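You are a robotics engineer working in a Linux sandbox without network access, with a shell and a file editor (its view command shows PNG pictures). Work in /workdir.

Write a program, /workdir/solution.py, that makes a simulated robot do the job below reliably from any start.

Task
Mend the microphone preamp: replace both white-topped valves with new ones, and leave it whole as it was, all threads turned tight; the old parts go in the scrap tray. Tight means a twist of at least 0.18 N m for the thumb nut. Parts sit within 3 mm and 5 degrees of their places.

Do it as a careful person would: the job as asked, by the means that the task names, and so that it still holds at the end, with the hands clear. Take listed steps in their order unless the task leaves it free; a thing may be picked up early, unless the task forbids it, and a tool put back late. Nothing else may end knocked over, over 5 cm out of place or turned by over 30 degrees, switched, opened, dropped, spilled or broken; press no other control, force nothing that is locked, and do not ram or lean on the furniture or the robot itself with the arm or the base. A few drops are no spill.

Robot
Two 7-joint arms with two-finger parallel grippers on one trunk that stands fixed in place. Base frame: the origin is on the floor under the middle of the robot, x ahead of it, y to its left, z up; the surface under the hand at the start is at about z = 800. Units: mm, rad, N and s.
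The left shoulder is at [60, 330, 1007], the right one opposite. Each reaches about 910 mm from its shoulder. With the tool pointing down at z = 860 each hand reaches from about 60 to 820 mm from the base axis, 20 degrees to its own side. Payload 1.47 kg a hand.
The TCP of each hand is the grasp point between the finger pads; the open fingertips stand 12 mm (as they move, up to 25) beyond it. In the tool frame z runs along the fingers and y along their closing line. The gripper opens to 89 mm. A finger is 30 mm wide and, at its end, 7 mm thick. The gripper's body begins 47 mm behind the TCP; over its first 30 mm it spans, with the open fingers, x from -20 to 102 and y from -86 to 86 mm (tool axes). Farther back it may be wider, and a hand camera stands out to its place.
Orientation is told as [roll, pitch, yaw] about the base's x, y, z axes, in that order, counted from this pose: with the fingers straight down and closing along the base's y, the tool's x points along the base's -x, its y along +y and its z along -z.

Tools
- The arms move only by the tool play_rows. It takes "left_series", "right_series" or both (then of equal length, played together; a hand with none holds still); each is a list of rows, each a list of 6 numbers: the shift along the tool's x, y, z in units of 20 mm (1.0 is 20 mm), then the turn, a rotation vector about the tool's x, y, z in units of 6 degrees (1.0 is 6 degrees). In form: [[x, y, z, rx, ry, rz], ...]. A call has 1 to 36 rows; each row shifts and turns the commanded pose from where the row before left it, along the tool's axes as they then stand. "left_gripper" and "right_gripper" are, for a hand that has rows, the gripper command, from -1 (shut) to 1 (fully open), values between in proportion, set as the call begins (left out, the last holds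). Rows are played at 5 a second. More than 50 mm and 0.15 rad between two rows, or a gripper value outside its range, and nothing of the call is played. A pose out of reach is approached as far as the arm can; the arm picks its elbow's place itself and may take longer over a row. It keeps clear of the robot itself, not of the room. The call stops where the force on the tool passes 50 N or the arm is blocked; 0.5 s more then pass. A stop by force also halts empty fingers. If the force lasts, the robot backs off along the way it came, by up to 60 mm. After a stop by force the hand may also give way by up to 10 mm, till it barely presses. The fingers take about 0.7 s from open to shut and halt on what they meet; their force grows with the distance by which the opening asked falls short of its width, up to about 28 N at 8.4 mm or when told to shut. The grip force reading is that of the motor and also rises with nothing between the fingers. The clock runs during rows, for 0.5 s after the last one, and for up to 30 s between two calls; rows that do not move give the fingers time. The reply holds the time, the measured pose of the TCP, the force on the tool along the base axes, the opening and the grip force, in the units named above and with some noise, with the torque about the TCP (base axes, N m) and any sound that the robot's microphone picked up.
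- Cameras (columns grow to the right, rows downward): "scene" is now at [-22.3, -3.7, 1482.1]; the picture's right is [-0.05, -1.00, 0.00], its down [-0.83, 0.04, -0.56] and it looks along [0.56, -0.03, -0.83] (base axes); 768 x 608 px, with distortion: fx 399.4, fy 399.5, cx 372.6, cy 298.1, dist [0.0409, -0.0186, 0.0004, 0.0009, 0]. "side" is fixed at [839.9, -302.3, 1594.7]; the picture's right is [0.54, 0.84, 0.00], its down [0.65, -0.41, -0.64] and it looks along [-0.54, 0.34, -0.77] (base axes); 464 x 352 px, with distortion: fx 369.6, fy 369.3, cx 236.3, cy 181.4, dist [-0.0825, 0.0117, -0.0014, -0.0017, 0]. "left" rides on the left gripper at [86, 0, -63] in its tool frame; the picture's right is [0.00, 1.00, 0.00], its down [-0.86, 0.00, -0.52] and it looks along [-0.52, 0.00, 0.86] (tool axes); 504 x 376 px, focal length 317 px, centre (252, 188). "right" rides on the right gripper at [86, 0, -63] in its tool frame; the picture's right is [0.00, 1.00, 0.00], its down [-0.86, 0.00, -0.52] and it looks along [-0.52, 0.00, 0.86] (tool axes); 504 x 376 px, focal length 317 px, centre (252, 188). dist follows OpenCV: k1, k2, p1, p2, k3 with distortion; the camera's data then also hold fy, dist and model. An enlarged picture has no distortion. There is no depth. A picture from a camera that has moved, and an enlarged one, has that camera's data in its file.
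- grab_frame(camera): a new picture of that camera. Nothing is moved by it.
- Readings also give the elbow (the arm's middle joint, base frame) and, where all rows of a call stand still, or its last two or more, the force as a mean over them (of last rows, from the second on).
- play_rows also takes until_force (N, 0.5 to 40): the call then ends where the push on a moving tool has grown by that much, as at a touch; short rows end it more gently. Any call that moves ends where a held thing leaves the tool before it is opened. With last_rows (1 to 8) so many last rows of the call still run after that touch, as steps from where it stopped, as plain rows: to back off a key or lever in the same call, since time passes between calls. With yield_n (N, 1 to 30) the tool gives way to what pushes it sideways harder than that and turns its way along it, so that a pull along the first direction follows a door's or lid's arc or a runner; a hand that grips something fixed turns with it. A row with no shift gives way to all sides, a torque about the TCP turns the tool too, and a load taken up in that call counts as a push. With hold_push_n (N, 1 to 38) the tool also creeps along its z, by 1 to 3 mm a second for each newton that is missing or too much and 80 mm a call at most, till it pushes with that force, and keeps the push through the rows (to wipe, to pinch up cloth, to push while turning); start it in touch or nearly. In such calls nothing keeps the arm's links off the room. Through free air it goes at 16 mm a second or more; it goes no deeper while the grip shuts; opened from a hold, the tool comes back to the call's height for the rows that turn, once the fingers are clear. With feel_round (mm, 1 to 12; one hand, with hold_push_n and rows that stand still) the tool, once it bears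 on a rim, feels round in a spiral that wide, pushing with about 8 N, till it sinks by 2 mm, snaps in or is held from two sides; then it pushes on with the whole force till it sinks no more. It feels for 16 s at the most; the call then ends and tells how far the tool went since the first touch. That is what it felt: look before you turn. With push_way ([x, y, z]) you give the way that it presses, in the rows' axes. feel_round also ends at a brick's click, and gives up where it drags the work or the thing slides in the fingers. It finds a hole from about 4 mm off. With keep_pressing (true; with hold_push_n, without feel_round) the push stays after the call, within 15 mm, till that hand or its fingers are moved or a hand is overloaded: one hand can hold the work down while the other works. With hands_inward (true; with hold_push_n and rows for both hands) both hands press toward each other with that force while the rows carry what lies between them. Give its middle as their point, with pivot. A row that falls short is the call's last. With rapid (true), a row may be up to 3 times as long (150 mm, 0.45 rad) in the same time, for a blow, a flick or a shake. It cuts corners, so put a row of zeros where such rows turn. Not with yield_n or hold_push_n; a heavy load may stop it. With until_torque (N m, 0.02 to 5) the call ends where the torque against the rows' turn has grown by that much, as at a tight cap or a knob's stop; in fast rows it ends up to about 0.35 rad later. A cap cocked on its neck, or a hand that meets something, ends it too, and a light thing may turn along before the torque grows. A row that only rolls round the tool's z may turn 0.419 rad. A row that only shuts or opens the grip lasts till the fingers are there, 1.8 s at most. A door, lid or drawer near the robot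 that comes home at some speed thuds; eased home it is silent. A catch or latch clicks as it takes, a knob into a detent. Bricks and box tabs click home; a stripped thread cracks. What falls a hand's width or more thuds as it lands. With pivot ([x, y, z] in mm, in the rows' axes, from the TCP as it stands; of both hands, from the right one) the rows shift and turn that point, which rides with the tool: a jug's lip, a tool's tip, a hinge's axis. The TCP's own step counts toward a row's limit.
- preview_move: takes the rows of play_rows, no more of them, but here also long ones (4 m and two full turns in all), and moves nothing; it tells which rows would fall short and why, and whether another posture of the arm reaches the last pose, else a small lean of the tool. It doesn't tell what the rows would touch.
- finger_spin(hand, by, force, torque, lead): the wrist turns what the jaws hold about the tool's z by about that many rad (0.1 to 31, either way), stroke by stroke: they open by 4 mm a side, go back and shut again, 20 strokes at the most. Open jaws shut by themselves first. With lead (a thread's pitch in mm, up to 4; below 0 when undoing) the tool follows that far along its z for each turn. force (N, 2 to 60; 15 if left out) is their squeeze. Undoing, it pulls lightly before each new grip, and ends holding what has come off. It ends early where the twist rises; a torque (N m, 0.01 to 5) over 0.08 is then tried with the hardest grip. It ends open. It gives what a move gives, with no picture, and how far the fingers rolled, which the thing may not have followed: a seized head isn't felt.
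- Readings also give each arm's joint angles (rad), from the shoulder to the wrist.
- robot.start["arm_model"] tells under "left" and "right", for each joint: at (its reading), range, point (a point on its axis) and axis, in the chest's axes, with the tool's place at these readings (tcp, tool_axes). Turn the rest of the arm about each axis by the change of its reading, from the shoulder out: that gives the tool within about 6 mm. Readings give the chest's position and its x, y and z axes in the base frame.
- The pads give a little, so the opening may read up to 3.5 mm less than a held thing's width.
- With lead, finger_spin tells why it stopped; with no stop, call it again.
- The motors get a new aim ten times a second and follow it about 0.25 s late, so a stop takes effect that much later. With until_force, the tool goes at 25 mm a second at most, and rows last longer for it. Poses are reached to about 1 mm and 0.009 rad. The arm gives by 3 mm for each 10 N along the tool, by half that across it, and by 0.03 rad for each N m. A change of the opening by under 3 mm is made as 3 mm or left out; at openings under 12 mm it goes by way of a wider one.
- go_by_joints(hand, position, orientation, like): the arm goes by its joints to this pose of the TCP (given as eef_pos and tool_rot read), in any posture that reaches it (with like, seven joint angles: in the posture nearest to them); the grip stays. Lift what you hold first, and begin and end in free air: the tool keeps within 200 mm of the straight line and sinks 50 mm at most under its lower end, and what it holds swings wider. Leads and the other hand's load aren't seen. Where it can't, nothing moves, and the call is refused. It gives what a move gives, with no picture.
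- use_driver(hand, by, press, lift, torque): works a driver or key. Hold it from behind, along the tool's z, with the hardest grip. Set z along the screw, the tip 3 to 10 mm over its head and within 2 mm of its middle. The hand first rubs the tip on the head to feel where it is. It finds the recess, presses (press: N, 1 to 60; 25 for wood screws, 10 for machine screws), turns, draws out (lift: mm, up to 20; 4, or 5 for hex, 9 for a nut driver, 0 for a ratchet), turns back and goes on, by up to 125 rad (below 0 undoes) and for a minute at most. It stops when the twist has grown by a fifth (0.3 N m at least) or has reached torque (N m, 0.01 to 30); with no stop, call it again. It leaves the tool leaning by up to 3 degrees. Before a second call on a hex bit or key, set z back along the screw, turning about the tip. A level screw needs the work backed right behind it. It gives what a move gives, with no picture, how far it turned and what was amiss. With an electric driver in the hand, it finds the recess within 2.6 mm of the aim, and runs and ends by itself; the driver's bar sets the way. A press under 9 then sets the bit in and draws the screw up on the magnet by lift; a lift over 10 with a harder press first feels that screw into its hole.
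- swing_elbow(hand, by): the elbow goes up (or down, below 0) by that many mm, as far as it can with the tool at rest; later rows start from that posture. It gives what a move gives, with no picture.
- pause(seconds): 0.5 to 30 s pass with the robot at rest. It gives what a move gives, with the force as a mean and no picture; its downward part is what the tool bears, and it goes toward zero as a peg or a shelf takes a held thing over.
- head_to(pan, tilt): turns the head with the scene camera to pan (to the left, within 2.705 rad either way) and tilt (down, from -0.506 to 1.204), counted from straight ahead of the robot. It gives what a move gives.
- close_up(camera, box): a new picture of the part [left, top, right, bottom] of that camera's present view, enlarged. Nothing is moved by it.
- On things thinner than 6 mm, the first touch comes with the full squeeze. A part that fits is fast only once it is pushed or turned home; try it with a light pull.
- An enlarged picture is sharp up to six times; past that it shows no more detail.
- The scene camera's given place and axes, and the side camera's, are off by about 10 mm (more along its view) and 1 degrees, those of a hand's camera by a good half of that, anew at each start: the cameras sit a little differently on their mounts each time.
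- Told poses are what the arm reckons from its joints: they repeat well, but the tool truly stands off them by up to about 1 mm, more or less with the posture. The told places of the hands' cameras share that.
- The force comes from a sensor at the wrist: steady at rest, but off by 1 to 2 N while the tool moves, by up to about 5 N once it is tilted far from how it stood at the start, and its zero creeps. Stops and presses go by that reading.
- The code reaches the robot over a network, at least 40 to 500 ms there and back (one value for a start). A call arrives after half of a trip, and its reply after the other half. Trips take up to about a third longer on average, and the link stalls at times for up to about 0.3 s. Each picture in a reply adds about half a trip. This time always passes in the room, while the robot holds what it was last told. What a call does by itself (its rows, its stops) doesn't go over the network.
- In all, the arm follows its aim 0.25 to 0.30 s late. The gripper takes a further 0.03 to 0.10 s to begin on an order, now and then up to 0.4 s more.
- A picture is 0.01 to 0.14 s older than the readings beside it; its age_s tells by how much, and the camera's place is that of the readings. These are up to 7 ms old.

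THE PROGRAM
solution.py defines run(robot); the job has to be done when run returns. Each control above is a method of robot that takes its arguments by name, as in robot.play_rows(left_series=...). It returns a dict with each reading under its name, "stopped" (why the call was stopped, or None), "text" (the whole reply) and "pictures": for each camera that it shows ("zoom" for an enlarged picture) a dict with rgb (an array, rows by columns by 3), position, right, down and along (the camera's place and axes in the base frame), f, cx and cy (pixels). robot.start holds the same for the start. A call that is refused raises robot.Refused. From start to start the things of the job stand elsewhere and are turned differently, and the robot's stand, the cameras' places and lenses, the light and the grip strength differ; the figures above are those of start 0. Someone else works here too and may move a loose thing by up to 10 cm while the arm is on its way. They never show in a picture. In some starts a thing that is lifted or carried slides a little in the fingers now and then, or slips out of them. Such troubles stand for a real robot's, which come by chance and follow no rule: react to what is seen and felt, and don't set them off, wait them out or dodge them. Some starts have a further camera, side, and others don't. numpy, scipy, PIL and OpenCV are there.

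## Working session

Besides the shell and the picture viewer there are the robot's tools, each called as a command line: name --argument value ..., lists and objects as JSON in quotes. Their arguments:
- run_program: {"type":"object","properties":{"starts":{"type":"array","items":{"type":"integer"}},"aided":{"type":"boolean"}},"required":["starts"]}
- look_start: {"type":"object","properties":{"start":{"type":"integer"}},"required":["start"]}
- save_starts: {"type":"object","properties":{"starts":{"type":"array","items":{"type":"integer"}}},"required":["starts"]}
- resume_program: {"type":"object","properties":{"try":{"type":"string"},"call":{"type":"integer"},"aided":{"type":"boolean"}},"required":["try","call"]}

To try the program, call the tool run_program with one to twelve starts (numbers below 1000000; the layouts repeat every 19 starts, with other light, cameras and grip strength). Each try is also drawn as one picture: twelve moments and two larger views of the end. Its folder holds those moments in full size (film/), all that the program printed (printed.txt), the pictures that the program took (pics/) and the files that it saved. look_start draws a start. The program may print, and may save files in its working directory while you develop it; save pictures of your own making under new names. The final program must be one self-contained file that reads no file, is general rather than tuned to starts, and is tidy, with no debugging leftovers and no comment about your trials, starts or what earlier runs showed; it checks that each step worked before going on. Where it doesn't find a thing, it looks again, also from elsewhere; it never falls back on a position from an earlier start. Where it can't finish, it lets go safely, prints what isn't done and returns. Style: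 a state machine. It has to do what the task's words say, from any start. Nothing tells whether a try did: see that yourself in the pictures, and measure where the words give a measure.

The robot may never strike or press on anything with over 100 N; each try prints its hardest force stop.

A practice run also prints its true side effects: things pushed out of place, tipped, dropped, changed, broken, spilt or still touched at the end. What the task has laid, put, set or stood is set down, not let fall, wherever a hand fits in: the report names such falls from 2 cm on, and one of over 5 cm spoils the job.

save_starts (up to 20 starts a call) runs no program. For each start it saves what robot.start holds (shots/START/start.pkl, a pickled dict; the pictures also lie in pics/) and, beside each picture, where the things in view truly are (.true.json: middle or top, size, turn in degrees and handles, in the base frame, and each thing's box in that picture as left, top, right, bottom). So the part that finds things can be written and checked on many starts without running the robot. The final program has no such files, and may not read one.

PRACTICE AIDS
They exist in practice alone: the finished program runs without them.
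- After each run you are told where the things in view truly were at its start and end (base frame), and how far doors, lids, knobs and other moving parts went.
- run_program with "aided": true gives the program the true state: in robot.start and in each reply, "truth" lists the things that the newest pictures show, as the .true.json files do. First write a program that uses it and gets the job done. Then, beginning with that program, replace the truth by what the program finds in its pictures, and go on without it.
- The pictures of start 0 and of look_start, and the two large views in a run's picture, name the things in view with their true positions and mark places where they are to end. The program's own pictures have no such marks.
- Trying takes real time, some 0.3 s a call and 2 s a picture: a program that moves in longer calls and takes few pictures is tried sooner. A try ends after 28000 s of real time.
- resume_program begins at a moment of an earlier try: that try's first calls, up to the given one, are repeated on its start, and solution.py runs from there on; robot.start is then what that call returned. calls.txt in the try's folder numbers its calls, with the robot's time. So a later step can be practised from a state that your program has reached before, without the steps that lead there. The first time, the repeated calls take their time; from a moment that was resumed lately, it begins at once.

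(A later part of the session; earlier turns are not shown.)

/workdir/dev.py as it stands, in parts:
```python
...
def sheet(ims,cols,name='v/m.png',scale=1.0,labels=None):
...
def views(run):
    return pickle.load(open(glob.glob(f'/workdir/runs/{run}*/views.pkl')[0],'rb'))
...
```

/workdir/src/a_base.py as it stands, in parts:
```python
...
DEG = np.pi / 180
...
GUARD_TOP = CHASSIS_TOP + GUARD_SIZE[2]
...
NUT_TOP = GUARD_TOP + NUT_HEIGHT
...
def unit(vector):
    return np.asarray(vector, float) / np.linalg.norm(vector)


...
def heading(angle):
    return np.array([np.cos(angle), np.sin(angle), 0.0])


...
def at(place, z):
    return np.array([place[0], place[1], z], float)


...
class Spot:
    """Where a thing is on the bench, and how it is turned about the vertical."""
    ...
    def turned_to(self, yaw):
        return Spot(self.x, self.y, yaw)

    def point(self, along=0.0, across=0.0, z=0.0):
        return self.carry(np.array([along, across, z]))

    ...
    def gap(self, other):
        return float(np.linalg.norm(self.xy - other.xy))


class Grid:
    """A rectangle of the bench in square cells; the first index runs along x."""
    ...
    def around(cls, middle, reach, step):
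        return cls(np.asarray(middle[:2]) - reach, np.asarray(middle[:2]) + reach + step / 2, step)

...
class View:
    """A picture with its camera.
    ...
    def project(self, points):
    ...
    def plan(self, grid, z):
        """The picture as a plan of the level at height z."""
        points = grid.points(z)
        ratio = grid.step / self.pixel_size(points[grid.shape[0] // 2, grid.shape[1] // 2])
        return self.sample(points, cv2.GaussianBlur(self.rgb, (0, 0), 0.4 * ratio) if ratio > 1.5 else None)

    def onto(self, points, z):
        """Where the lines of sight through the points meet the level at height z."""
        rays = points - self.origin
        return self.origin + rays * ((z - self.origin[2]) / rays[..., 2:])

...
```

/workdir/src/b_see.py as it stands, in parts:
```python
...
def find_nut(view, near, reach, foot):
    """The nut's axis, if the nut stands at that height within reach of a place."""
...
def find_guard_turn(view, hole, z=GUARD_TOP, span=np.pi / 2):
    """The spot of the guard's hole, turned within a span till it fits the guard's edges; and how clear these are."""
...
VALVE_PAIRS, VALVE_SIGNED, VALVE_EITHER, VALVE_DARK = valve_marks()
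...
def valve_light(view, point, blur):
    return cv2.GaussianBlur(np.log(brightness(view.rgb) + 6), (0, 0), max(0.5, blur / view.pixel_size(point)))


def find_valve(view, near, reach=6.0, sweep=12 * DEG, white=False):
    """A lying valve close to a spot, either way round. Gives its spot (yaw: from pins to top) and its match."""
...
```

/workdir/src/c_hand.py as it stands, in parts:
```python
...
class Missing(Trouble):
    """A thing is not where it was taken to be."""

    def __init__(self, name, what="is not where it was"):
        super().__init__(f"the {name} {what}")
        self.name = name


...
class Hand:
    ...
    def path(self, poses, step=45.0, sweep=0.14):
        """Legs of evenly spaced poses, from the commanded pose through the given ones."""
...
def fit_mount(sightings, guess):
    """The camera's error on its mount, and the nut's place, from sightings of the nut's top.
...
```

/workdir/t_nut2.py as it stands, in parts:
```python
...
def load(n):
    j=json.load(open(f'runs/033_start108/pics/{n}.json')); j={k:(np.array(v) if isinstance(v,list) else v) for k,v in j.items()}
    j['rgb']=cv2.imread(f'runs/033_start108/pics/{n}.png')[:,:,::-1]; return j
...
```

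run_program --starts '[132,133,134]' --aided true

```text
start 132: the program ran to its end; ended at 1142 s after 449 calls; force stops 0; side effects: none; picture: runs/046_start132/film.png
truly, at the start (base frame, mm): microphone preamp middle [526.0, -126.0, 869.0], turned -176.0 degrees; valve guard middle [525.0, -102.0, 889.0], turned -176.0 degrees; silver-topped valve middle [553.0, 58.0, 811.0], turned 2.0 degrees; silver-topped valve middle [654.0, -4.0, 810.0], turned -25.0 degrees; silver-topped valve middle [456.0, -107.0, 884.0], turned -176.0 degrees; thumb nut middle [525.0, -102.0, 934.0], turned -176.0 degrees; white-topped valve middle [498.0, -104.0, 884.0], turned -176.0 degrees; scrap tray top [405.0, 20.0, 803.0], turned 180.0 degrees; soldering iron middle [402.0, -352.0, 841.0], turned -90.0 degrees; soldering iron cord middle [347.0, -320.0, 809.0]; circuit board middle [560.0, -270.0, 850.0], turned 180.0 degrees; soldering iron rest middle [400.0, -350.0, 825.0], turned -90.0 degrees; scrap tray middle [405.0, 20.0, 815.0], turned 180.0 degrees; circuit board holder middle [560.0, -270.0, 823.0], turned 180.0 degrees; valve holder middle [584.0, -1.0, 808.0], turned 178.0 degrees; tip temperature knob middle [402.0, -501.0, 846.0], turned to 0.0 degrees (shut 0.0, open 270.0)
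truly, at the end (base frame, mm): microphone preamp middle [526.0, -126.0, 869.0], turned -176.0 degrees; valve guard middle [525.0, -101.0, 889.0], turned -175.0 degrees; silver-topped valve middle [498.0, -104.0, 884.0], turned 171.0 degrees; silver-topped valve middle [593.0, -96.0, 884.0], turned -154.0 degrees; thumb nut middle [524.0, -101.0, 934.0], turned 130.0 degrees; white-topped valve middle [430.0, 13.0, 814.0], turned 15.0 degrees; white-topped valve middle [380.0, 16.0, 814.0], turned 150.0 degrees; scrap tray top [405.0, 20.0, 803.0], turned 180.0 degrees; soldering iron middle [402.0, -352.0, 841.0], turned -90.0 degrees; soldering iron cord middle [347.0, -320.0, 809.0]; soldering iron rest middle [400.0, -350.0, 825.0], turned -90.0 degrees; tip temperature knob middle [402.0, -501.0, 846.0], turned to 0.0 degrees (shut 0.0, open 270.0); soldering station middle [430.0, -580.0, 857.0], turned 180.0 degrees; circuit board middle [560.0, -270.0, 850.0], turned 180.0 degrees; circuit board holder middle [560.0, -270.0, 823.0], turned 180.0 degrees
truly, parts that move: tip temperature knob turns from 0 (shut) to 270 (open) degrees: 0 at the start, 0 to 0 on the way, 0 at the end; lead tester test button slides from 0 (shut) to 3 (open) mm: -0 at the start, -0 to -0 on the way, -0 at the end; soldering station power switch turns from 0 (shut) to 48 (open) degrees: -0 at the start, -0 to -0 on the way, -0 at the end
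The preamp is mended.

start 133: the program ran to its end; ended at 1352 s after 554 calls; force stops 0; side effects: none; picture: runs/046_start133/film.png
truly, at the start (base frame, mm): microphone preamp middle [387.0, -68.0, 869.0], turned -180.0 degrees; valve guard middle [387.0, -44.0, 889.0], turned -180.0 degrees; silver-topped valve middle [485.0, 115.0, 811.0], turned 18.0 degrees; silver-topped valve middle [414.0, -44.0, 884.0], turned -180.0 degrees; silver-topped valve middle [657.0, 7.0, 811.0], turned -14.0 degrees; silver-topped valve middle [318.0, -44.0, 884.0], turned -180.0 degrees; thumb nut middle [387.0, -44.0, 934.0], turned -180.0 degrees; white-topped valve middle [456.0, -44.0, 884.0], turned -180.0 degrees; white-topped valve middle [360.0, -44.0, 884.0], turned -180.0 degrees; scrap tray top [355.0, 70.0, 803.0], turned 180.0 degrees; soldering iron middle [352.0, -302.0, 841.0], turned -90.0 degrees; circuit board middle [510.0, -220.0, 850.0], turned 180.0 degrees; scrap tray middle [355.0, 70.0, 815.0], turned 180.0 degrees; soldering iron cord middle [297.0, -270.0, 809.0]; soldering iron rest middle [350.0, -300.0, 825.0], turned -90.0 degrees; circuit board holder middle [510.0, -220.0, 823.0], turned 180.0 degrees
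truly, at the end (base frame, mm): microphone preamp middle [387.0, -68.0, 869.0], turned 180.0 degrees; valve guard middle [387.0, -44.0, 889.0], turned -180.0 degrees; silver-topped valve middle [360.0, -44.0, 884.0], turned -180.0 degrees; silver-topped valve middle [414.0, -44.0, 884.0], turned 180.0 degrees; silver-topped valve middle [456.0, -43.0, 884.0], turned -80.0 degrees; thumb nut middle [387.0, -44.0, 934.0], turned 154.0 degrees; white-topped valve middle [329.0, 71.0, 814.0], turned -45.0 degrees; white-topped valve middle [376.0, 63.0, 814.0], turned -30.0 degrees; scrap tray top [355.0, 70.0, 803.0], turned -180.0 degrees; soldering iron middle [352.0, -302.0, 841.0], turned -90.0 degrees; soldering iron cord middle [297.0, -270.0, 809.0]; soldering iron rest middle [350.0, -300.0, 825.0], turned -90.0 degrees; tip temperature knob middle [352.0, -451.0, 846.0], turned to 0.0 degrees (shut 0.0, open 270.0); soldering station power switch middle [420.0, -449.0, 841.0], turned to -0.0 degrees (shut 0.0, open 48.0); soldering station middle [380.0, -530.0, 857.0], turned 180.0 degrees; circuit board middle [510.0, -220.0, 850.0], turned 180.0 degrees
truly, parts that move: tip temperature knob turns from 0 (shut) to 270 (open) degrees: 0 at the start, 0 to 0 on the way, 0 at the end; soldering station power switch turns from 0 (shut) to 48 (open) degrees: -0 at the start, -0 to -0 on the way, -0 at the end; lead tester test button slides from 0 (shut) to 3 (open) mm: -0 at the start, -0 to -0 on the way, -0 at the end
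hand_over: the upright valve was not between the fingers
fetch_valve: the valve was not between the fingers
fetch_guard: the guard slipped from the fingers
The preamp is mended.

start 134: the program ran to its end; ended at 1345 s after 453 calls; force stops 0; side effects: none; picture: runs/046_start134/film.png
truly, at the start (base frame, mm): microphone preamp middle [515.0, -119.0, 869.0], turned 180.0 degrees; valve guard middle [515.0, -94.0, 889.0], turned 180.0 degrees; silver-topped valve middle [670.0, -5.0, 811.0], turned -92.0 degrees; silver-topped valve middle [567.0, -21.0, 811.0], turned -19.0 degrees; silver-topped valve middle [446.0, -94.0, 884.0], turned 180.0 degrees; thumb nut middle [515.0, -94.0, 934.0], turned 180.0 degrees; white-topped valve middle [488.0, -94.0, 884.0], turned 180.0 degrees; scrap tray top [455.0, 20.0, 803.0], turned 180.0 degrees; scrap tray middle [455.0, 20.0, 815.0], turned 180.0 degrees; valve holder middle [600.0, 20.0, 808.0], turned 180.0 degrees; soldering iron middle [452.0, -352.0, 841.0], turned -90.0 degrees; soldering iron cord middle [397.0, -320.0, 809.0]; soldering iron rest middle [450.0, -350.0, 825.0], turned -90.0 degrees
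truly, at the end (base frame, mm): microphone preamp middle [515.0, -118.0, 869.0], turned 180.0 degrees; valve guard middle [515.0, -94.0, 889.0], turned 179.0 degrees; silver-topped valve middle [488.0, -94.0, 884.0], turned 158.0 degrees; silver-topped valve middle [584.0, -94.0, 884.0], turned 180.0 degrees; thumb nut middle [515.0, -94.0, 934.0], turned 62.0 degrees; white-topped valve middle [485.0, 14.0, 814.0], turned -165.0 degrees; white-topped valve middle [429.0, 13.0, 814.0], turned -14.0 degrees; scrap tray top [455.0, 20.0, 803.0], turned -180.0 degrees; soldering iron cord middle [397.0, -320.0, 809.0]; soldering iron middle [452.0, -352.0, 841.0], turned -90.0 degrees; soldering iron rest middle [450.0, -350.0, 825.0], turned -90.0 degrees; tip temperature knob middle [452.0, -501.0, 846.0], turned to 0.0 degrees (shut 0.0, open 270.0); soldering station middle [480.0, -580.0, 857.0], turned 180.0 degrees
truly, parts that move: lead tester test button slides from 0 (shut) to 3 (open) mm: -0 at the start, -0 to -0 on the way, -0 at the end; tip temperature knob turns from 0 (shut) to 270 (open) degrees: 0 at the start, 0 to 0 on the way, 0 at the end; soldering station power switch turns from 0 (shut) to 48 (open) degrees: -0 at the start, -0 to -0 on the way, -0 at the end
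The preamp is mended.
```

```bash
cd /workdir && ls runs/045_start132/pics | grep png | sort -n | sed -n '25,110p' | tr '\n' ' '; echo; cat runs/045_start133/pics/117_zoom.json; python - <<'EOF'
from dev import *
def L(run,n): return cv2.resize(cv2.imread(glob.glob(f'runs/{run}/pics/{n:03d}_*.png')[0])[:,:,::-1],(504,376))
it=[('045_start133',117),('045_start133',123),('045_start133',126),('045_start134',417),('045_start134',365),('045_start134',380)]
sheet([L(*i) for i in it],3,labels=[str(i) for i in it])
EOF
```

```text
084_left.png 088_zoom.png 091_zoom.png 095_zoom.png 149_zoom.png 162_left.png 175_left.png 193_right.png 217_left.png 220_zoom.png 258_zoom.png 304_zoom.png 325_zoom.png 330_zoom.png 333_left.png 336_left.png 340_left.png 343_left.png 346_left.png 349_zoom.png 351_zoom.png 368_zoom.png 371_left.png 374_left.png 377_left.png 380_left.png 383_left.png 386_zoom.png 390_zoom.png 392_zoom.png 395_zoom.png 398_zoom.png 401_zoom.png 403_zoom.png 407_zoom.png 410_left.png 413_left.png 416_left.png 419_left.png 422_left.png 425_zoom.png 428_zoom.png 430_zoom.png 434_zoom.png 437_zoom.png 441_zoom.png 445_zoom.png 448_zoom.png 452_left.png 455_left.png 458_left.png 461_left.png 464_left.png 468_zoom.png 471_zoom.png 473_zoom.png 477_zoom.png 480_zoom.png 483_zoom.png 486_zoom.png 489_zoom.png 494_zoom.png 497_left.png 500_left.png 503_left.png 506_left.png 510_left.png 513_zoom.png 516_zoom.png 518_zoom.png 521_zoom.png 524_zoom.png 527_zoom.png 530_zoom.png 534_zoom.png 538_left.png 542_left.png 545_left.png 548_left.png 550_left.png 553_zoom.png 556_zoom.png 558_zoom.png 560_zoom.png 563_zoom.png 567_zoom.png 
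{"position": [387.7, -44.8, 1144.6], "right": [-0.7519, -0.6594, -0.0016], "down": [-0.6594, 0.7519, 0.0003], "along": [0.001, 0.0013, -1.0], "f": 407.6, "cx": 253.3, "cy": 184.1, "age_s": 0.053}
```

View /workdir/v/m.png

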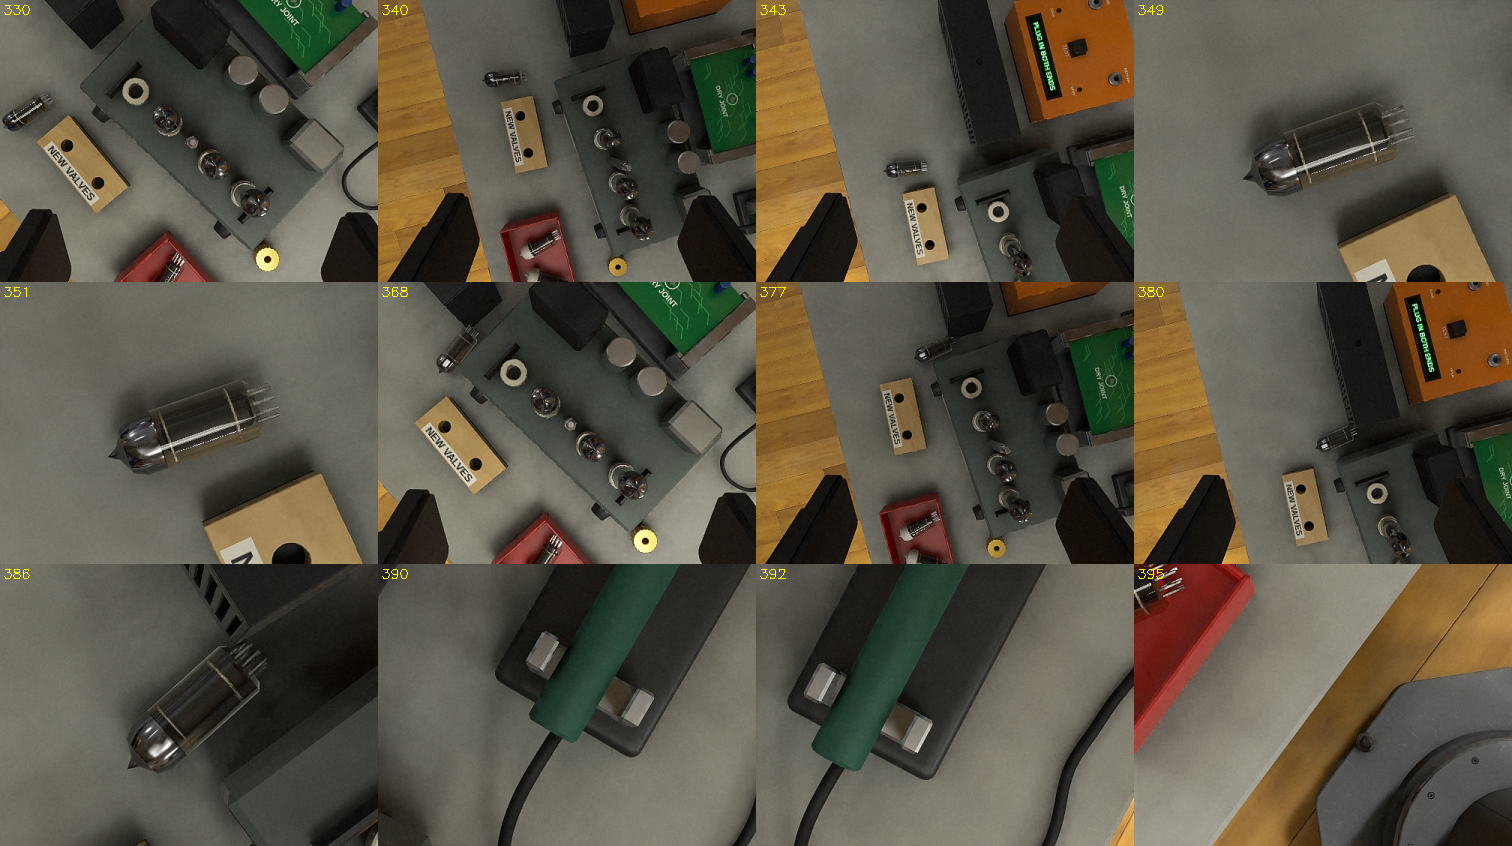

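```bash
cd /workdir && python - <<'EOF'
from dev import *
def L(run,n): return cv2.resize(cv2.imread(glob.glob(f'runs/{run}/pics/{n:03d}_*.png')[0])[:,:,::-1],(504,376))
it=[('045_start132',n) for n in (330,340,343,349,351,368,377,380,386,390,392,395)]
sheet([L(*i) for i in it],4,labels=[str(i[1]) for i in it],scale=0.75)
EOF
```

```text
(no output)
```

View /workdir/v/m.png

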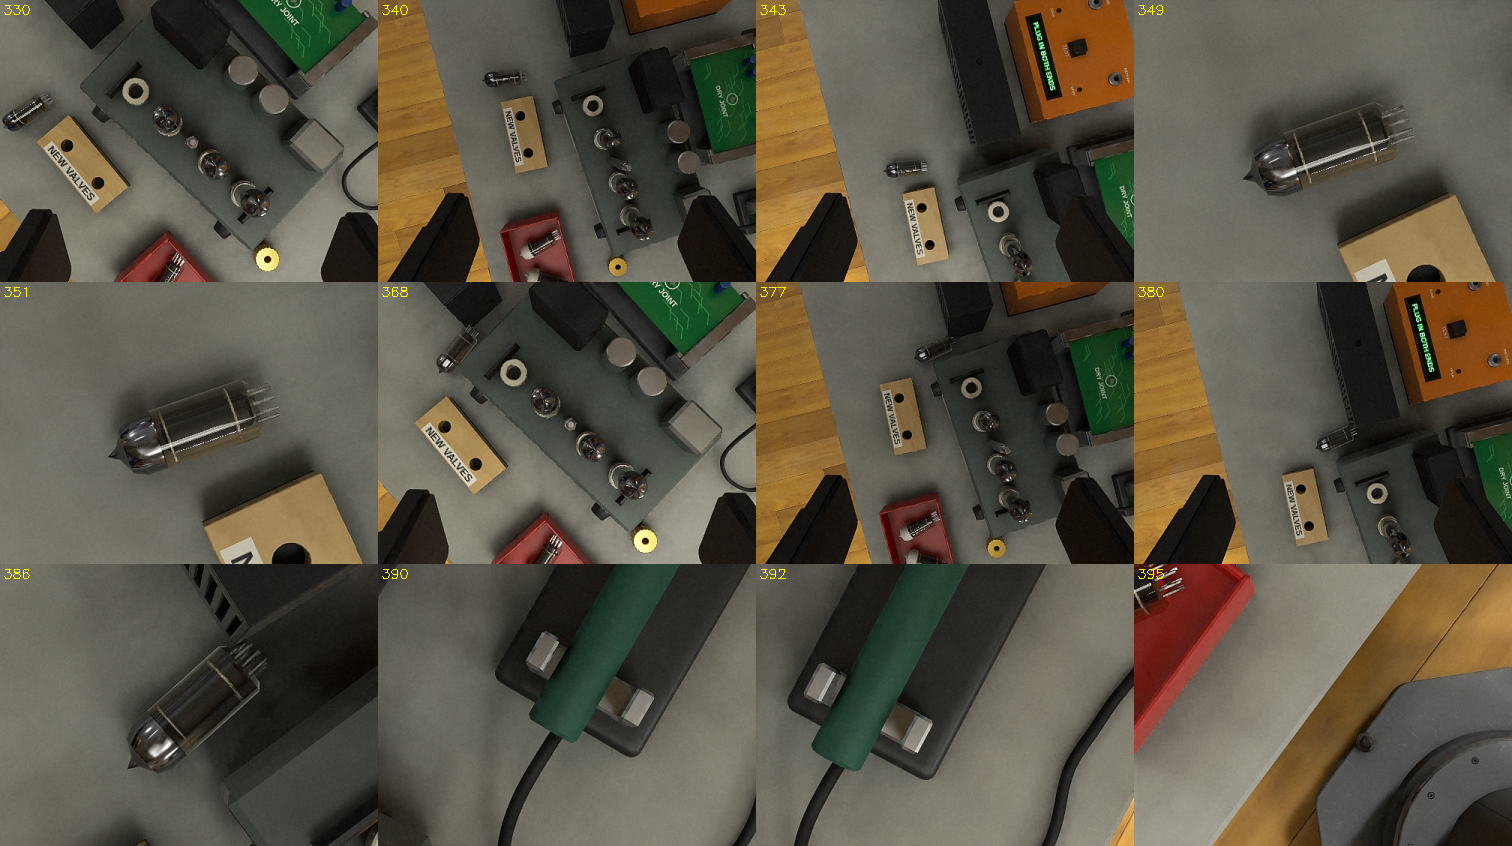

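```bash
cd /workdir && cat > rest.py <<'EOF'
from dev import *
import json
def pic(run,n):
    f=glob.glob(f'/workdir/runs/{run}/pics/{n:03d}_*.png')[0]
    d={k:(np.array(v) if isinstance(v,list) else v) for k,v in json.load(open(f[:-4]+'.json')).items()}
    d['rgb']=cv2.imread(f)[:,:,::-1].copy(); return d
def names(run):
    return sorted((int(os.path.basename(f).split('_')[0]),os.path.basename(f)[:-4].split('_')[1]) for f in glob.glob(f'/workdir/runs/{run}/pics/*.png'))
def calib(run,guess):
    Z=[n for n,k in names(run) if k=='zoom'][:15]; out=[]
    for ns,level in ((Z[:7],0),(Z[7:14],1)):
        stud,mount,S=Spot(*guess),np.zeros(6),[]
        for n,e in zip(ns,(0.6 if level else .15,.4,.15,.15,.15,.4,0.6 if level else .15)):
            v=View(pic(run,n),mount); nut=find_nut(v,stud.xy,35,GUARD_TOP)
            if nut is not None:
                S.append((v.picture,v.axes.T@unit(nut.point(z=NUT_TOP)-v.origin),e)); mount,stud,_=fit_mount(S,nut)
        out.append((mount,stud))
    stud,_=find_guard_turn(View(pic(run,Z[14]),out[1][0]),out[1][1].turned_to(0))
    return dict(right=out[0][0],left=out[1][0],bias=at(out[0][1].xy-out[1][1].xy,0),stud=stud)
def aim(v,z): return v.onto(v.origin+v.axes@np.r_[(np.array(v.rgb.shape[1::-1])/2-v.centre)/v.focal,1],z)
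if __name__=='__main__':
    c=calib('045_start132',(525,-102)); print(c)
    ims=[];lab=[]
    for n,k in names('045_start132'):
        if k=='zoom' and (n in(88,91,95,220,325,349,351,386,425,468,513,553)):
            v=View(pic('045_start132',n),c['left']); p=aim(v,811)
            r=max((find_valve(v,Spot(*p[:2],y*DEG),8.0,20*DEG) for y in (0,40,80,120,160)),key=lambda r:r[1])
            print(n,p,r[0].xy,round(r[0].yaw/DEG),round(r[1],2)); ims.append(v.rgb); lab.append(f'{n} {r[1]:.2f}')
    sheet(ims,4,labels=lab,scale=0.6)
EOF
python rest.py
```

```text
{'right': array([-2.27,  1.95, -1.86, -0.01, -0.  , -0.  ]), 'left': array([-5.61,  2.39,  6.65,  0.  , -0.  , -0.01]), 'bias': array([-0.96, -0.77,  0.  ]), 'stud': Spot(x=np.float64(525.9217445345021), y=np.float64(-100.54955788293582), yaw=np.float64(0.0698131700797755))}
88 [556.36  60.67 811.  ] [554.16  58.23] 2 0.86
91 [657.66  -2.83 811.  ] [657.8   -4.26] 70 0.61
95 [464.97 -52.49 811.  ] [474.83 -55.47] -8 0.42
220 [556.21  58.53 811.  ] [554.28  58.37] 2 0.88
325 [682.6    7.69 811.  ] [687.14   2.7 ] 176 0.43
349 [671.65   7.88 811.  ] [668.4   7.9] 82 0.67
351 [670.57   8.12 811.  ] [668.67   7.77] 82 0.66
386 [666.63 -64.43 811.  ] [660.29 -68.63] -171 0.48
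425 [667.2  -65.17 811.  ] [660.1  -68.93] -171 0.48
468 [667.04 -64.52 811.  ] [660.88 -68.6 ] -168 0.51
513 [667.4  -64.96 811.  ] [664.23 -68.36] -169 0.48
553 [666.99 -64.88 811.  ] [664.26 -68.5 ] -169 0.49
```

View /workdir/v/m.png

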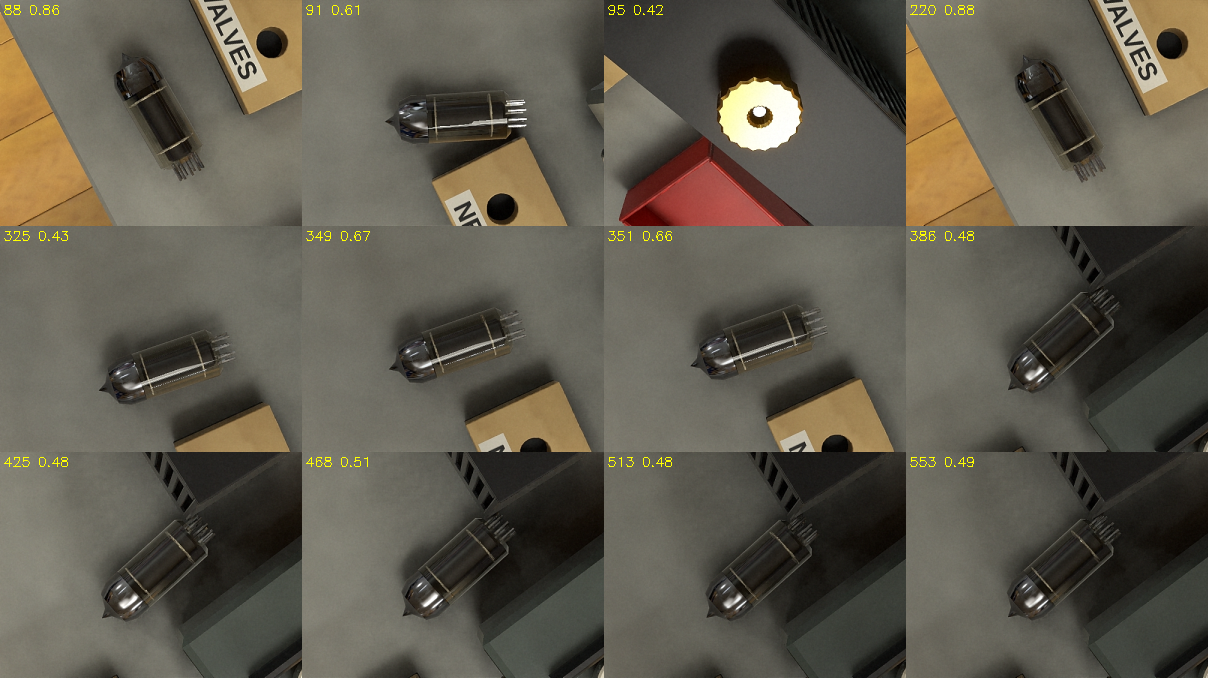

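```bash
cd /workdir && cat t_match.py; ls runs/*/views.pkl | wc -l; nproc; free -g | head -2; python - <<'EOF'
from rest import *
c=calib('045_start132',(525,-102))
for n in (386,468,349,88):
    v=View(pic('045_start132',n),c['left']); near={386:Spot(664.5,-65,100*DEG),468:Spot(664.5,-65,100*DEG),349:Spot(668.4,7.9,82*DEG),88:Spot(554.2,58.2,2*DEG)}[n]
    for w in (False,True):
        s,q=find_valve(v,near,3,8*DEG,w)
        L=valve_light(v,s.point(z=811),0.4); mid=s.point(z=811)[None]; ways=heading(s.yaw)[None]
        side=np.cross(ways,v.origin-mid); side/=np.linalg.norm(side); ax=np.stack([ways,side,np.cross(side,ways)],1)
        P=mid[:,None]+(VALVE_PAIRS.reshape(-1,3)-[30,0,0])@ax; px=v.project(P); l=ndimage.map_coordinates(L,[px[...,1],px[...,0]],order=1)
        C=np.tanh((l[0,1::2]-l[0,::2])/0.3); k=np.cumsum([0,24,6,12,36,16,16,16])
        print(n,w,s.xy,round(s.yaw/DEG),round(q,2),np.array([C[a:b].mean() for a,b in zip(k,k[1:])]),np.array([abs(C[a:b]).mean() for a,b in zip(k,k[1:])]))
cv2.imwrite('v/m.png',cv2.resize(np.hstack([np.clip(pic('045_start132',n)['rgb'][60:330,120:400,::-1]*1.8,0,255) for n in (386,349)]).astype(np.uint8),None,fx=2,fy=2))
EOF
```

```text
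from dev import *
rows=[]
for f in sorted(glob.glob('runs/0[123][0-9]_*/views.pkl')):
    if int(f[5:8])<20: continue
    for k,d in enumerate(pickle.load(open(f,'rb'))):
        if d['target'] is None or d['state'] not in ('survey','fetch_valve') or not d.get('truth'): continue
        T=[t for t in d['truth'] if 'topped' in t['name'] and np.linalg.norm(np.array(t['centre'])-d['target'])<15]
        v=V(d); white=bool(T) and 'white' in T[0]['name']
        best=max((find_valve(v,Spot(*d['target'][:2],y),8.0 if not T else 5.0,20*DEG,white) for y in np.arange(0,180,45)*DEG),key=lambda p:p[1])
        rows.append((f,k,bool(T),best[1],best[0].x,best[0].y,best[0].yaw,white))
pickle.dump(rows,open('matches.pkl','wb'))
print('true',np.sort([r[3] for r in rows if r[2]])[:25],sum(r[2] for r in rows)); print('false',np.sort([r[3] for r in rows if not r[2]])[::-1])
low=sorted([r for r in rows if r[2]],key=lambda r:r[3])[:6]+sorted([r for r in rows if not r[2]],key=lambda r:-r[3])[:6]
sheet([cv2.resize(pickle.load(open(r[0],'rb'))[r[1]]['picture']['rgb'],(252,188)) for r in low],6,labels=[f"{r[0][5:17]} {r[1]} {r[3]:.2f}" for r in low])
85
2
               total        used        free      shared  buff/cache   available
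Mem:               3           0           3           0           0           3
386 False [667.79 -70.35] -81 0.42 [ 0.11  0.31  0.82  0.72 -0.04  0.62 -0.  ] [0.56 0.31 0.82 0.72 0.88 0.62 0.24]
386 True [661.03 -65.62] 101 0.53 [-0.14 -0.89 -0.93  0.59  0.75  0.06  0.01] [0.53 0.89 0.93 0.62 0.75 0.15 0.25]
468 False [666.91 -62.61] -83 0.34 [ 0.43  0.34  0.95  0.11 -0.02  0.5   0.01] [0.69 0.54 0.95 0.19 0.67 0.5  0.03]
468 True [661.8  -65.21] 102 0.52 [-0.2  -0.81 -0.92  0.61  0.64  0.06 -0.  ] [0.5  0.81 0.92 0.64 0.64 0.31 0.26]
349 False [668.39   7.9 ] 82 0.67 [0.68 0.33 0.9  0.83 0.43 0.04 0.01] [0.68 0.53 0.9  0.83 0.48 0.39 0.06]
349 True [670.52   1.7 ] -98 0.36 [ 0.2  -0.13 -0.69  0.66  0.91  0.16  0.2 ] [0.33 0.41 0.69 0.68 0.91 0.48 0.35]
88 False [554.16  58.22] 2 0.86 [0.73 0.84 0.99 0.81 0.96 0.43 0.06] [0.83 0.84 0.99 0.81 0.96 0.43 0.07]
88 True [548.36  58.83] -177 0.45 [ 0.35 -0.36 -0.93  0.8   0.96  0.5   0.22] [0.35 0.36 0.93 0.8  0.96 0.5  0.44]
```

View /workdir/v/m.png

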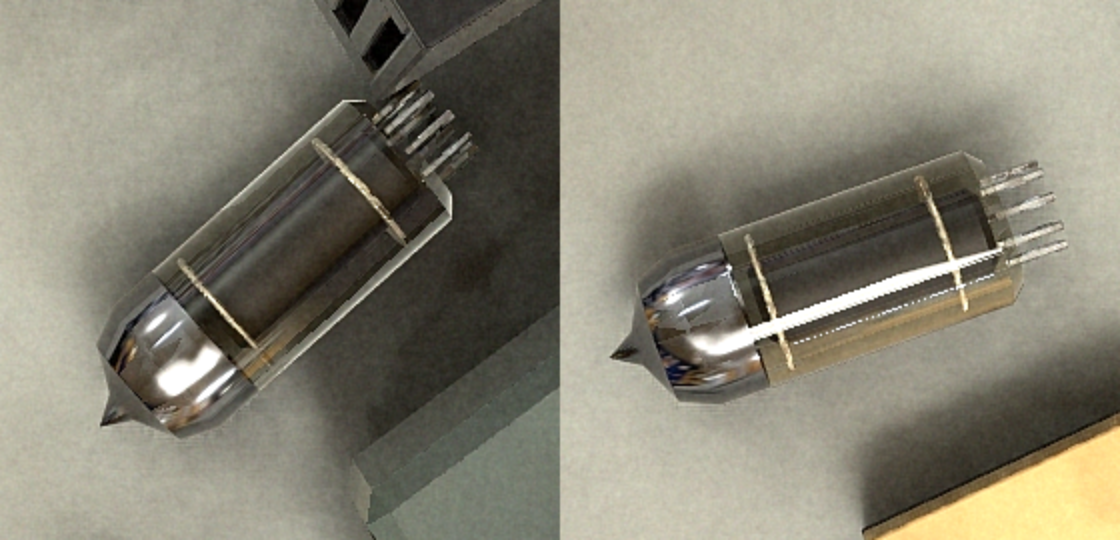

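```bash
cd /workdir && cat > vm_data.py <<'EOF'
from rest import *
M=pickle.load(open('matches.pkl','rb')); D=[]; last=None
for f,k,true,q,x,y,yaw,white in M:
    if f!=last: vs=pickle.load(open(f,'rb')); last=f
    d=vs[k]
    if true and any(e['true'] and e['run']==f and Spot(x,y).gap(e['spot'])<3 for e in D): continue
    D.append(dict(run=f,k=k,picture=d['picture'],mount=d['mount'],true=true,white=white,spot=Spot(x,y,yaw),q=q))
for f in sorted(glob.glob('runs/04[46]_*/views.pkl')):
    for k,d in enumerate(pickle.load(open(f,'rb'))):
        if d['target'] is None or d['state'] not in ('survey','fetch_valve'): continue
        T=[t for t in d['truth'] if 'topped' in t['name'] and np.linalg.norm(np.array(t['centre'])-d['target'])<15]
        s,q=max((find_valve(V(d),Spot(*d['target'][:2],y),5.0,20*DEG) for y in np.arange(0,180,45)*DEG),key=lambda p:p[1])
        if T and any(e['true'] and e['run']==f and s.gap(e['spot'])<3 for e in D): continue
        D.append(dict(run=f,k=k,picture=d['picture'],mount=d['mount'],true=bool(T),white=False,spot=s,q=q))
for run,g in (('045_start132',(525,-102)),('045_start134',(515,-94)),('045_start133',(387,-44))):
    c=calib(run,g); Z=[n for n,k in names(run) if k=='zoom'][15:]; seen=[]
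    for n in Z:
        p=pic(run,n); v=View(p,c['left'])
        if abs(v.axes[2,2])<0.98 or not 250<v.origin[2]-811<330 or p['f']<700: continue
        a=aim(v,811)
        if any(np.linalg.norm(a-b)<2 for b in seen): continue
        seen.append(a)
        D.append(dict(run=run,k=n,picture=p,mount=c['left'],true=None,white=False,spot=Spot(*a[:2]),q=0))
for e in D: e['spot']=(e['spot'].x,e['spot'].y,e['spot'].yaw)
pickle.dump(D,open('vm.pkl','wb')); print(len(D),sum(e['true']==True for e in D),sum(e['white'] for e in D))
U=[(i,e) for i,e in enumerate(D) if e['true'] is None]
sheet([View(e['picture'],e['mount']).plan(Grid.around(e['spot'][:2],50,0.7),811)[::-1,::-1]*1.3 for i,e in U],11,labels=[f"{i} {e['run'][-1]}:{e['k']}" for i,e in U])
EOF
time python vm_data.py
```

```text
252 147 0
real	0m36.994s
user	0m25.597s
sys	0m3.330s
```

View /workdir/v/m.png

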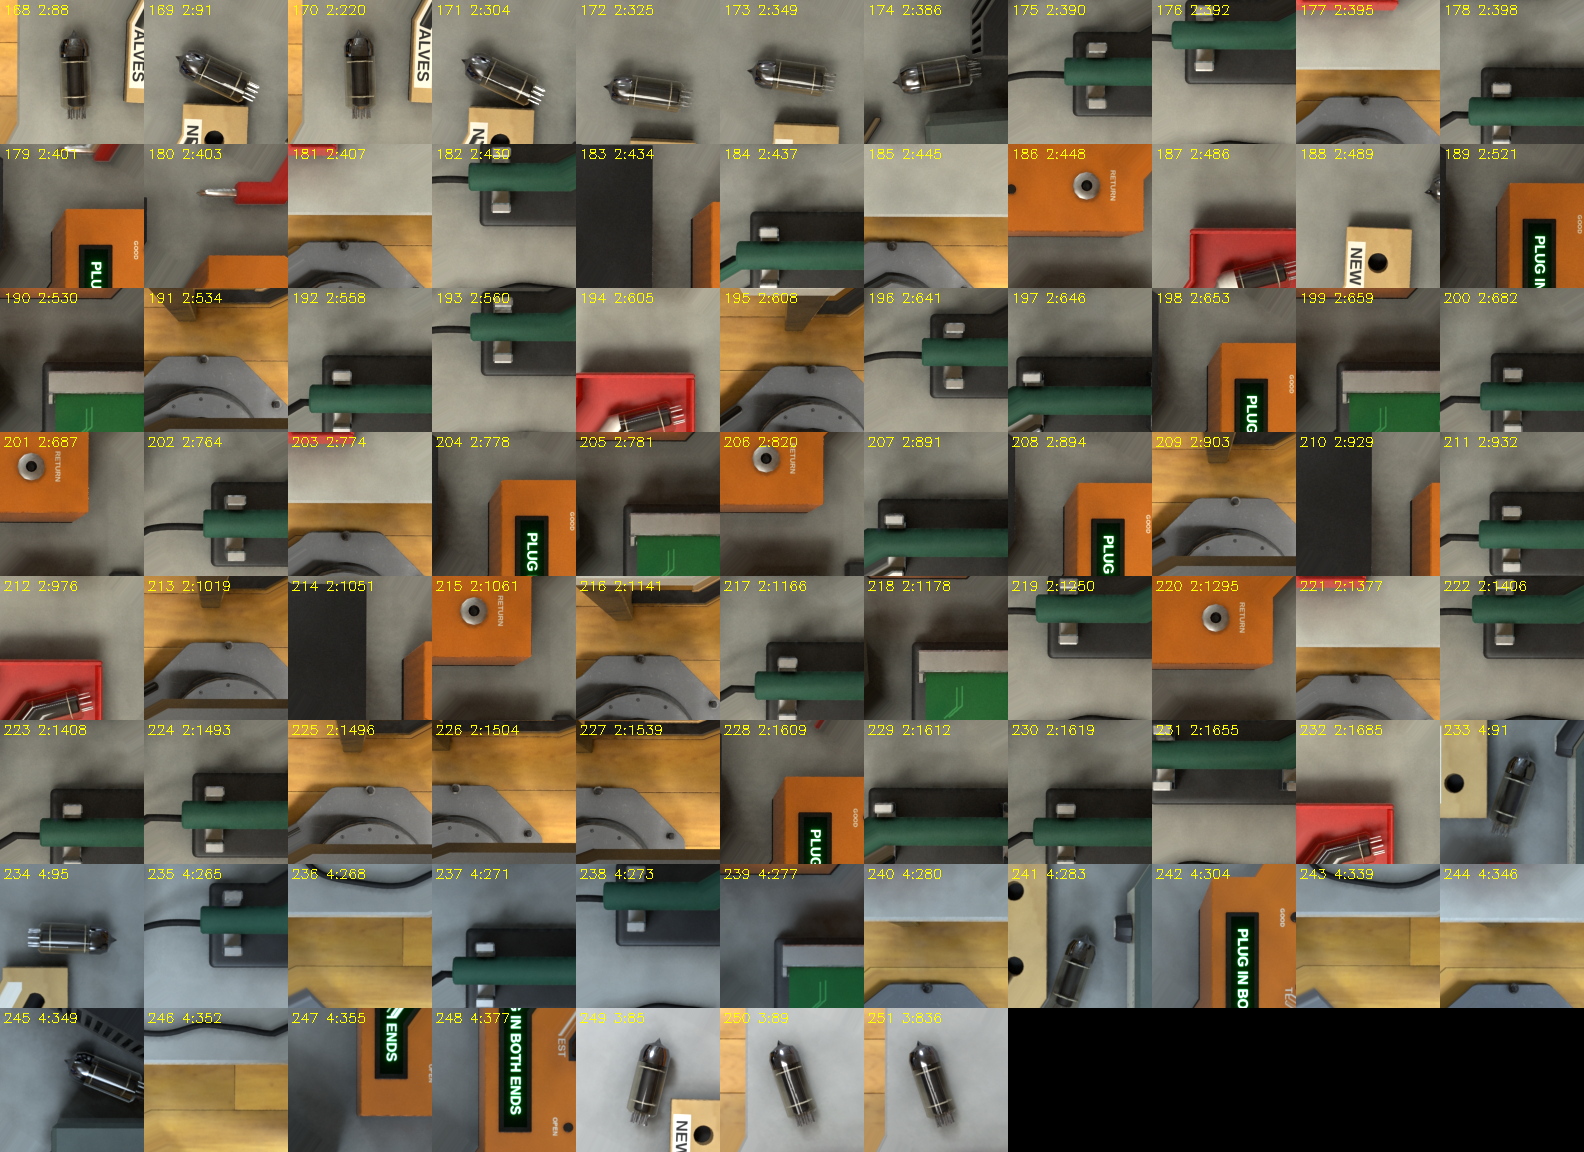

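```bash
cd /workdir && for f in runs/0[2-4][0-9]_*/printed.txt; do r=$(echo $f | cut -d/ -f2); n=${r%%_*}; case $n in 039|034|035|036|037|038) continue;; esac; if grep -q "slipped\|not between\|not where\|in the fingers' way" $f; then echo "$r: $(grep -v 'in sight\|no hand gets' $f | sed 's/ from the fingers//; s/was not between the fingers/MISS/; s/is not where it was/GONE/; s/ the / /g' | cut -c1-48 | uniq | tr '\n' ';' | cut -c1-230)"; fi; done; ls -d runs/0[2-4][0-9]_* | wc -l
```

```text
021_start52: fetch_valve: valve MISS;finish: nut is not on its stud;Not done: thumb nut is not back on and tight.;
022_start53: fetch_valve: valve or something beside it stood ;fetch_valve: valve GONE;Not done: guard is not back on; thumb nut is not;
024_start64: fetch_guard: guard GONE;The preamp is mended.;
024_start69: fetch_valve: valve GONE;fit_guard: guard slipped;fetch_guard: guard GONE;Not done: guard is not back on; thumb nut is not;
024_start78: fetch_valve: valve MISS;fetch_valve: valve or something beside it stood ;The preamp is mended.;
027_start69: roll_guard: right hand was stopped: stopped in r;roll_guard: guard slipped;The preamp is mended.;
028_start81: fetch_guard: guard or something beside it stood ;The preamp is mended.;
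028_start91: fit_guard: guard slipped;roll_guard: guard is out of hands' reach;Not done: guard is not back on; thumb nut is not;
028_start94: screw_on: nut slipped;The preamp is mended.;
028_start97: screw_on: nut did not run down its thread and tu;fetch_nut: nut GONE;Not done: thumb nut is not back on and tight.;
031_start88: stow_guard: guard slipped;inspect: white-topped valves cannot be told from;drop 25 0 -> give_up 82;
033_start100: fetch_nut: nut MISS;The preamp is mended.;
033_start101: fetch_valve: valve MISS;The preamp is mended.;
033_start108: screw_on: nut slipped;screw_on: nut did not run down its thread and tu;Not done: thumb nut is not back on and tight.;
044_start125: stow_nut: nut slipped;fetch_nut: nut slipped;The preamp is mended.;
045_start132: fetch_valve: valve GONE;fetch_valve: valve MISS;Not done: new valves are not both in their socke;
045_start133: stow_nut: nut slipped;Not done: new valves are not both in their socke;
045_start134: fetch_guard: guard slipped;lay_aside: valve slipped;Not done: new valves are not both in their socke;
046_start133: hand_over: upright valve MISS;fetch_valve: valve MISS;fetch_guard: guard slipped;The preamp is mended.;
94
```

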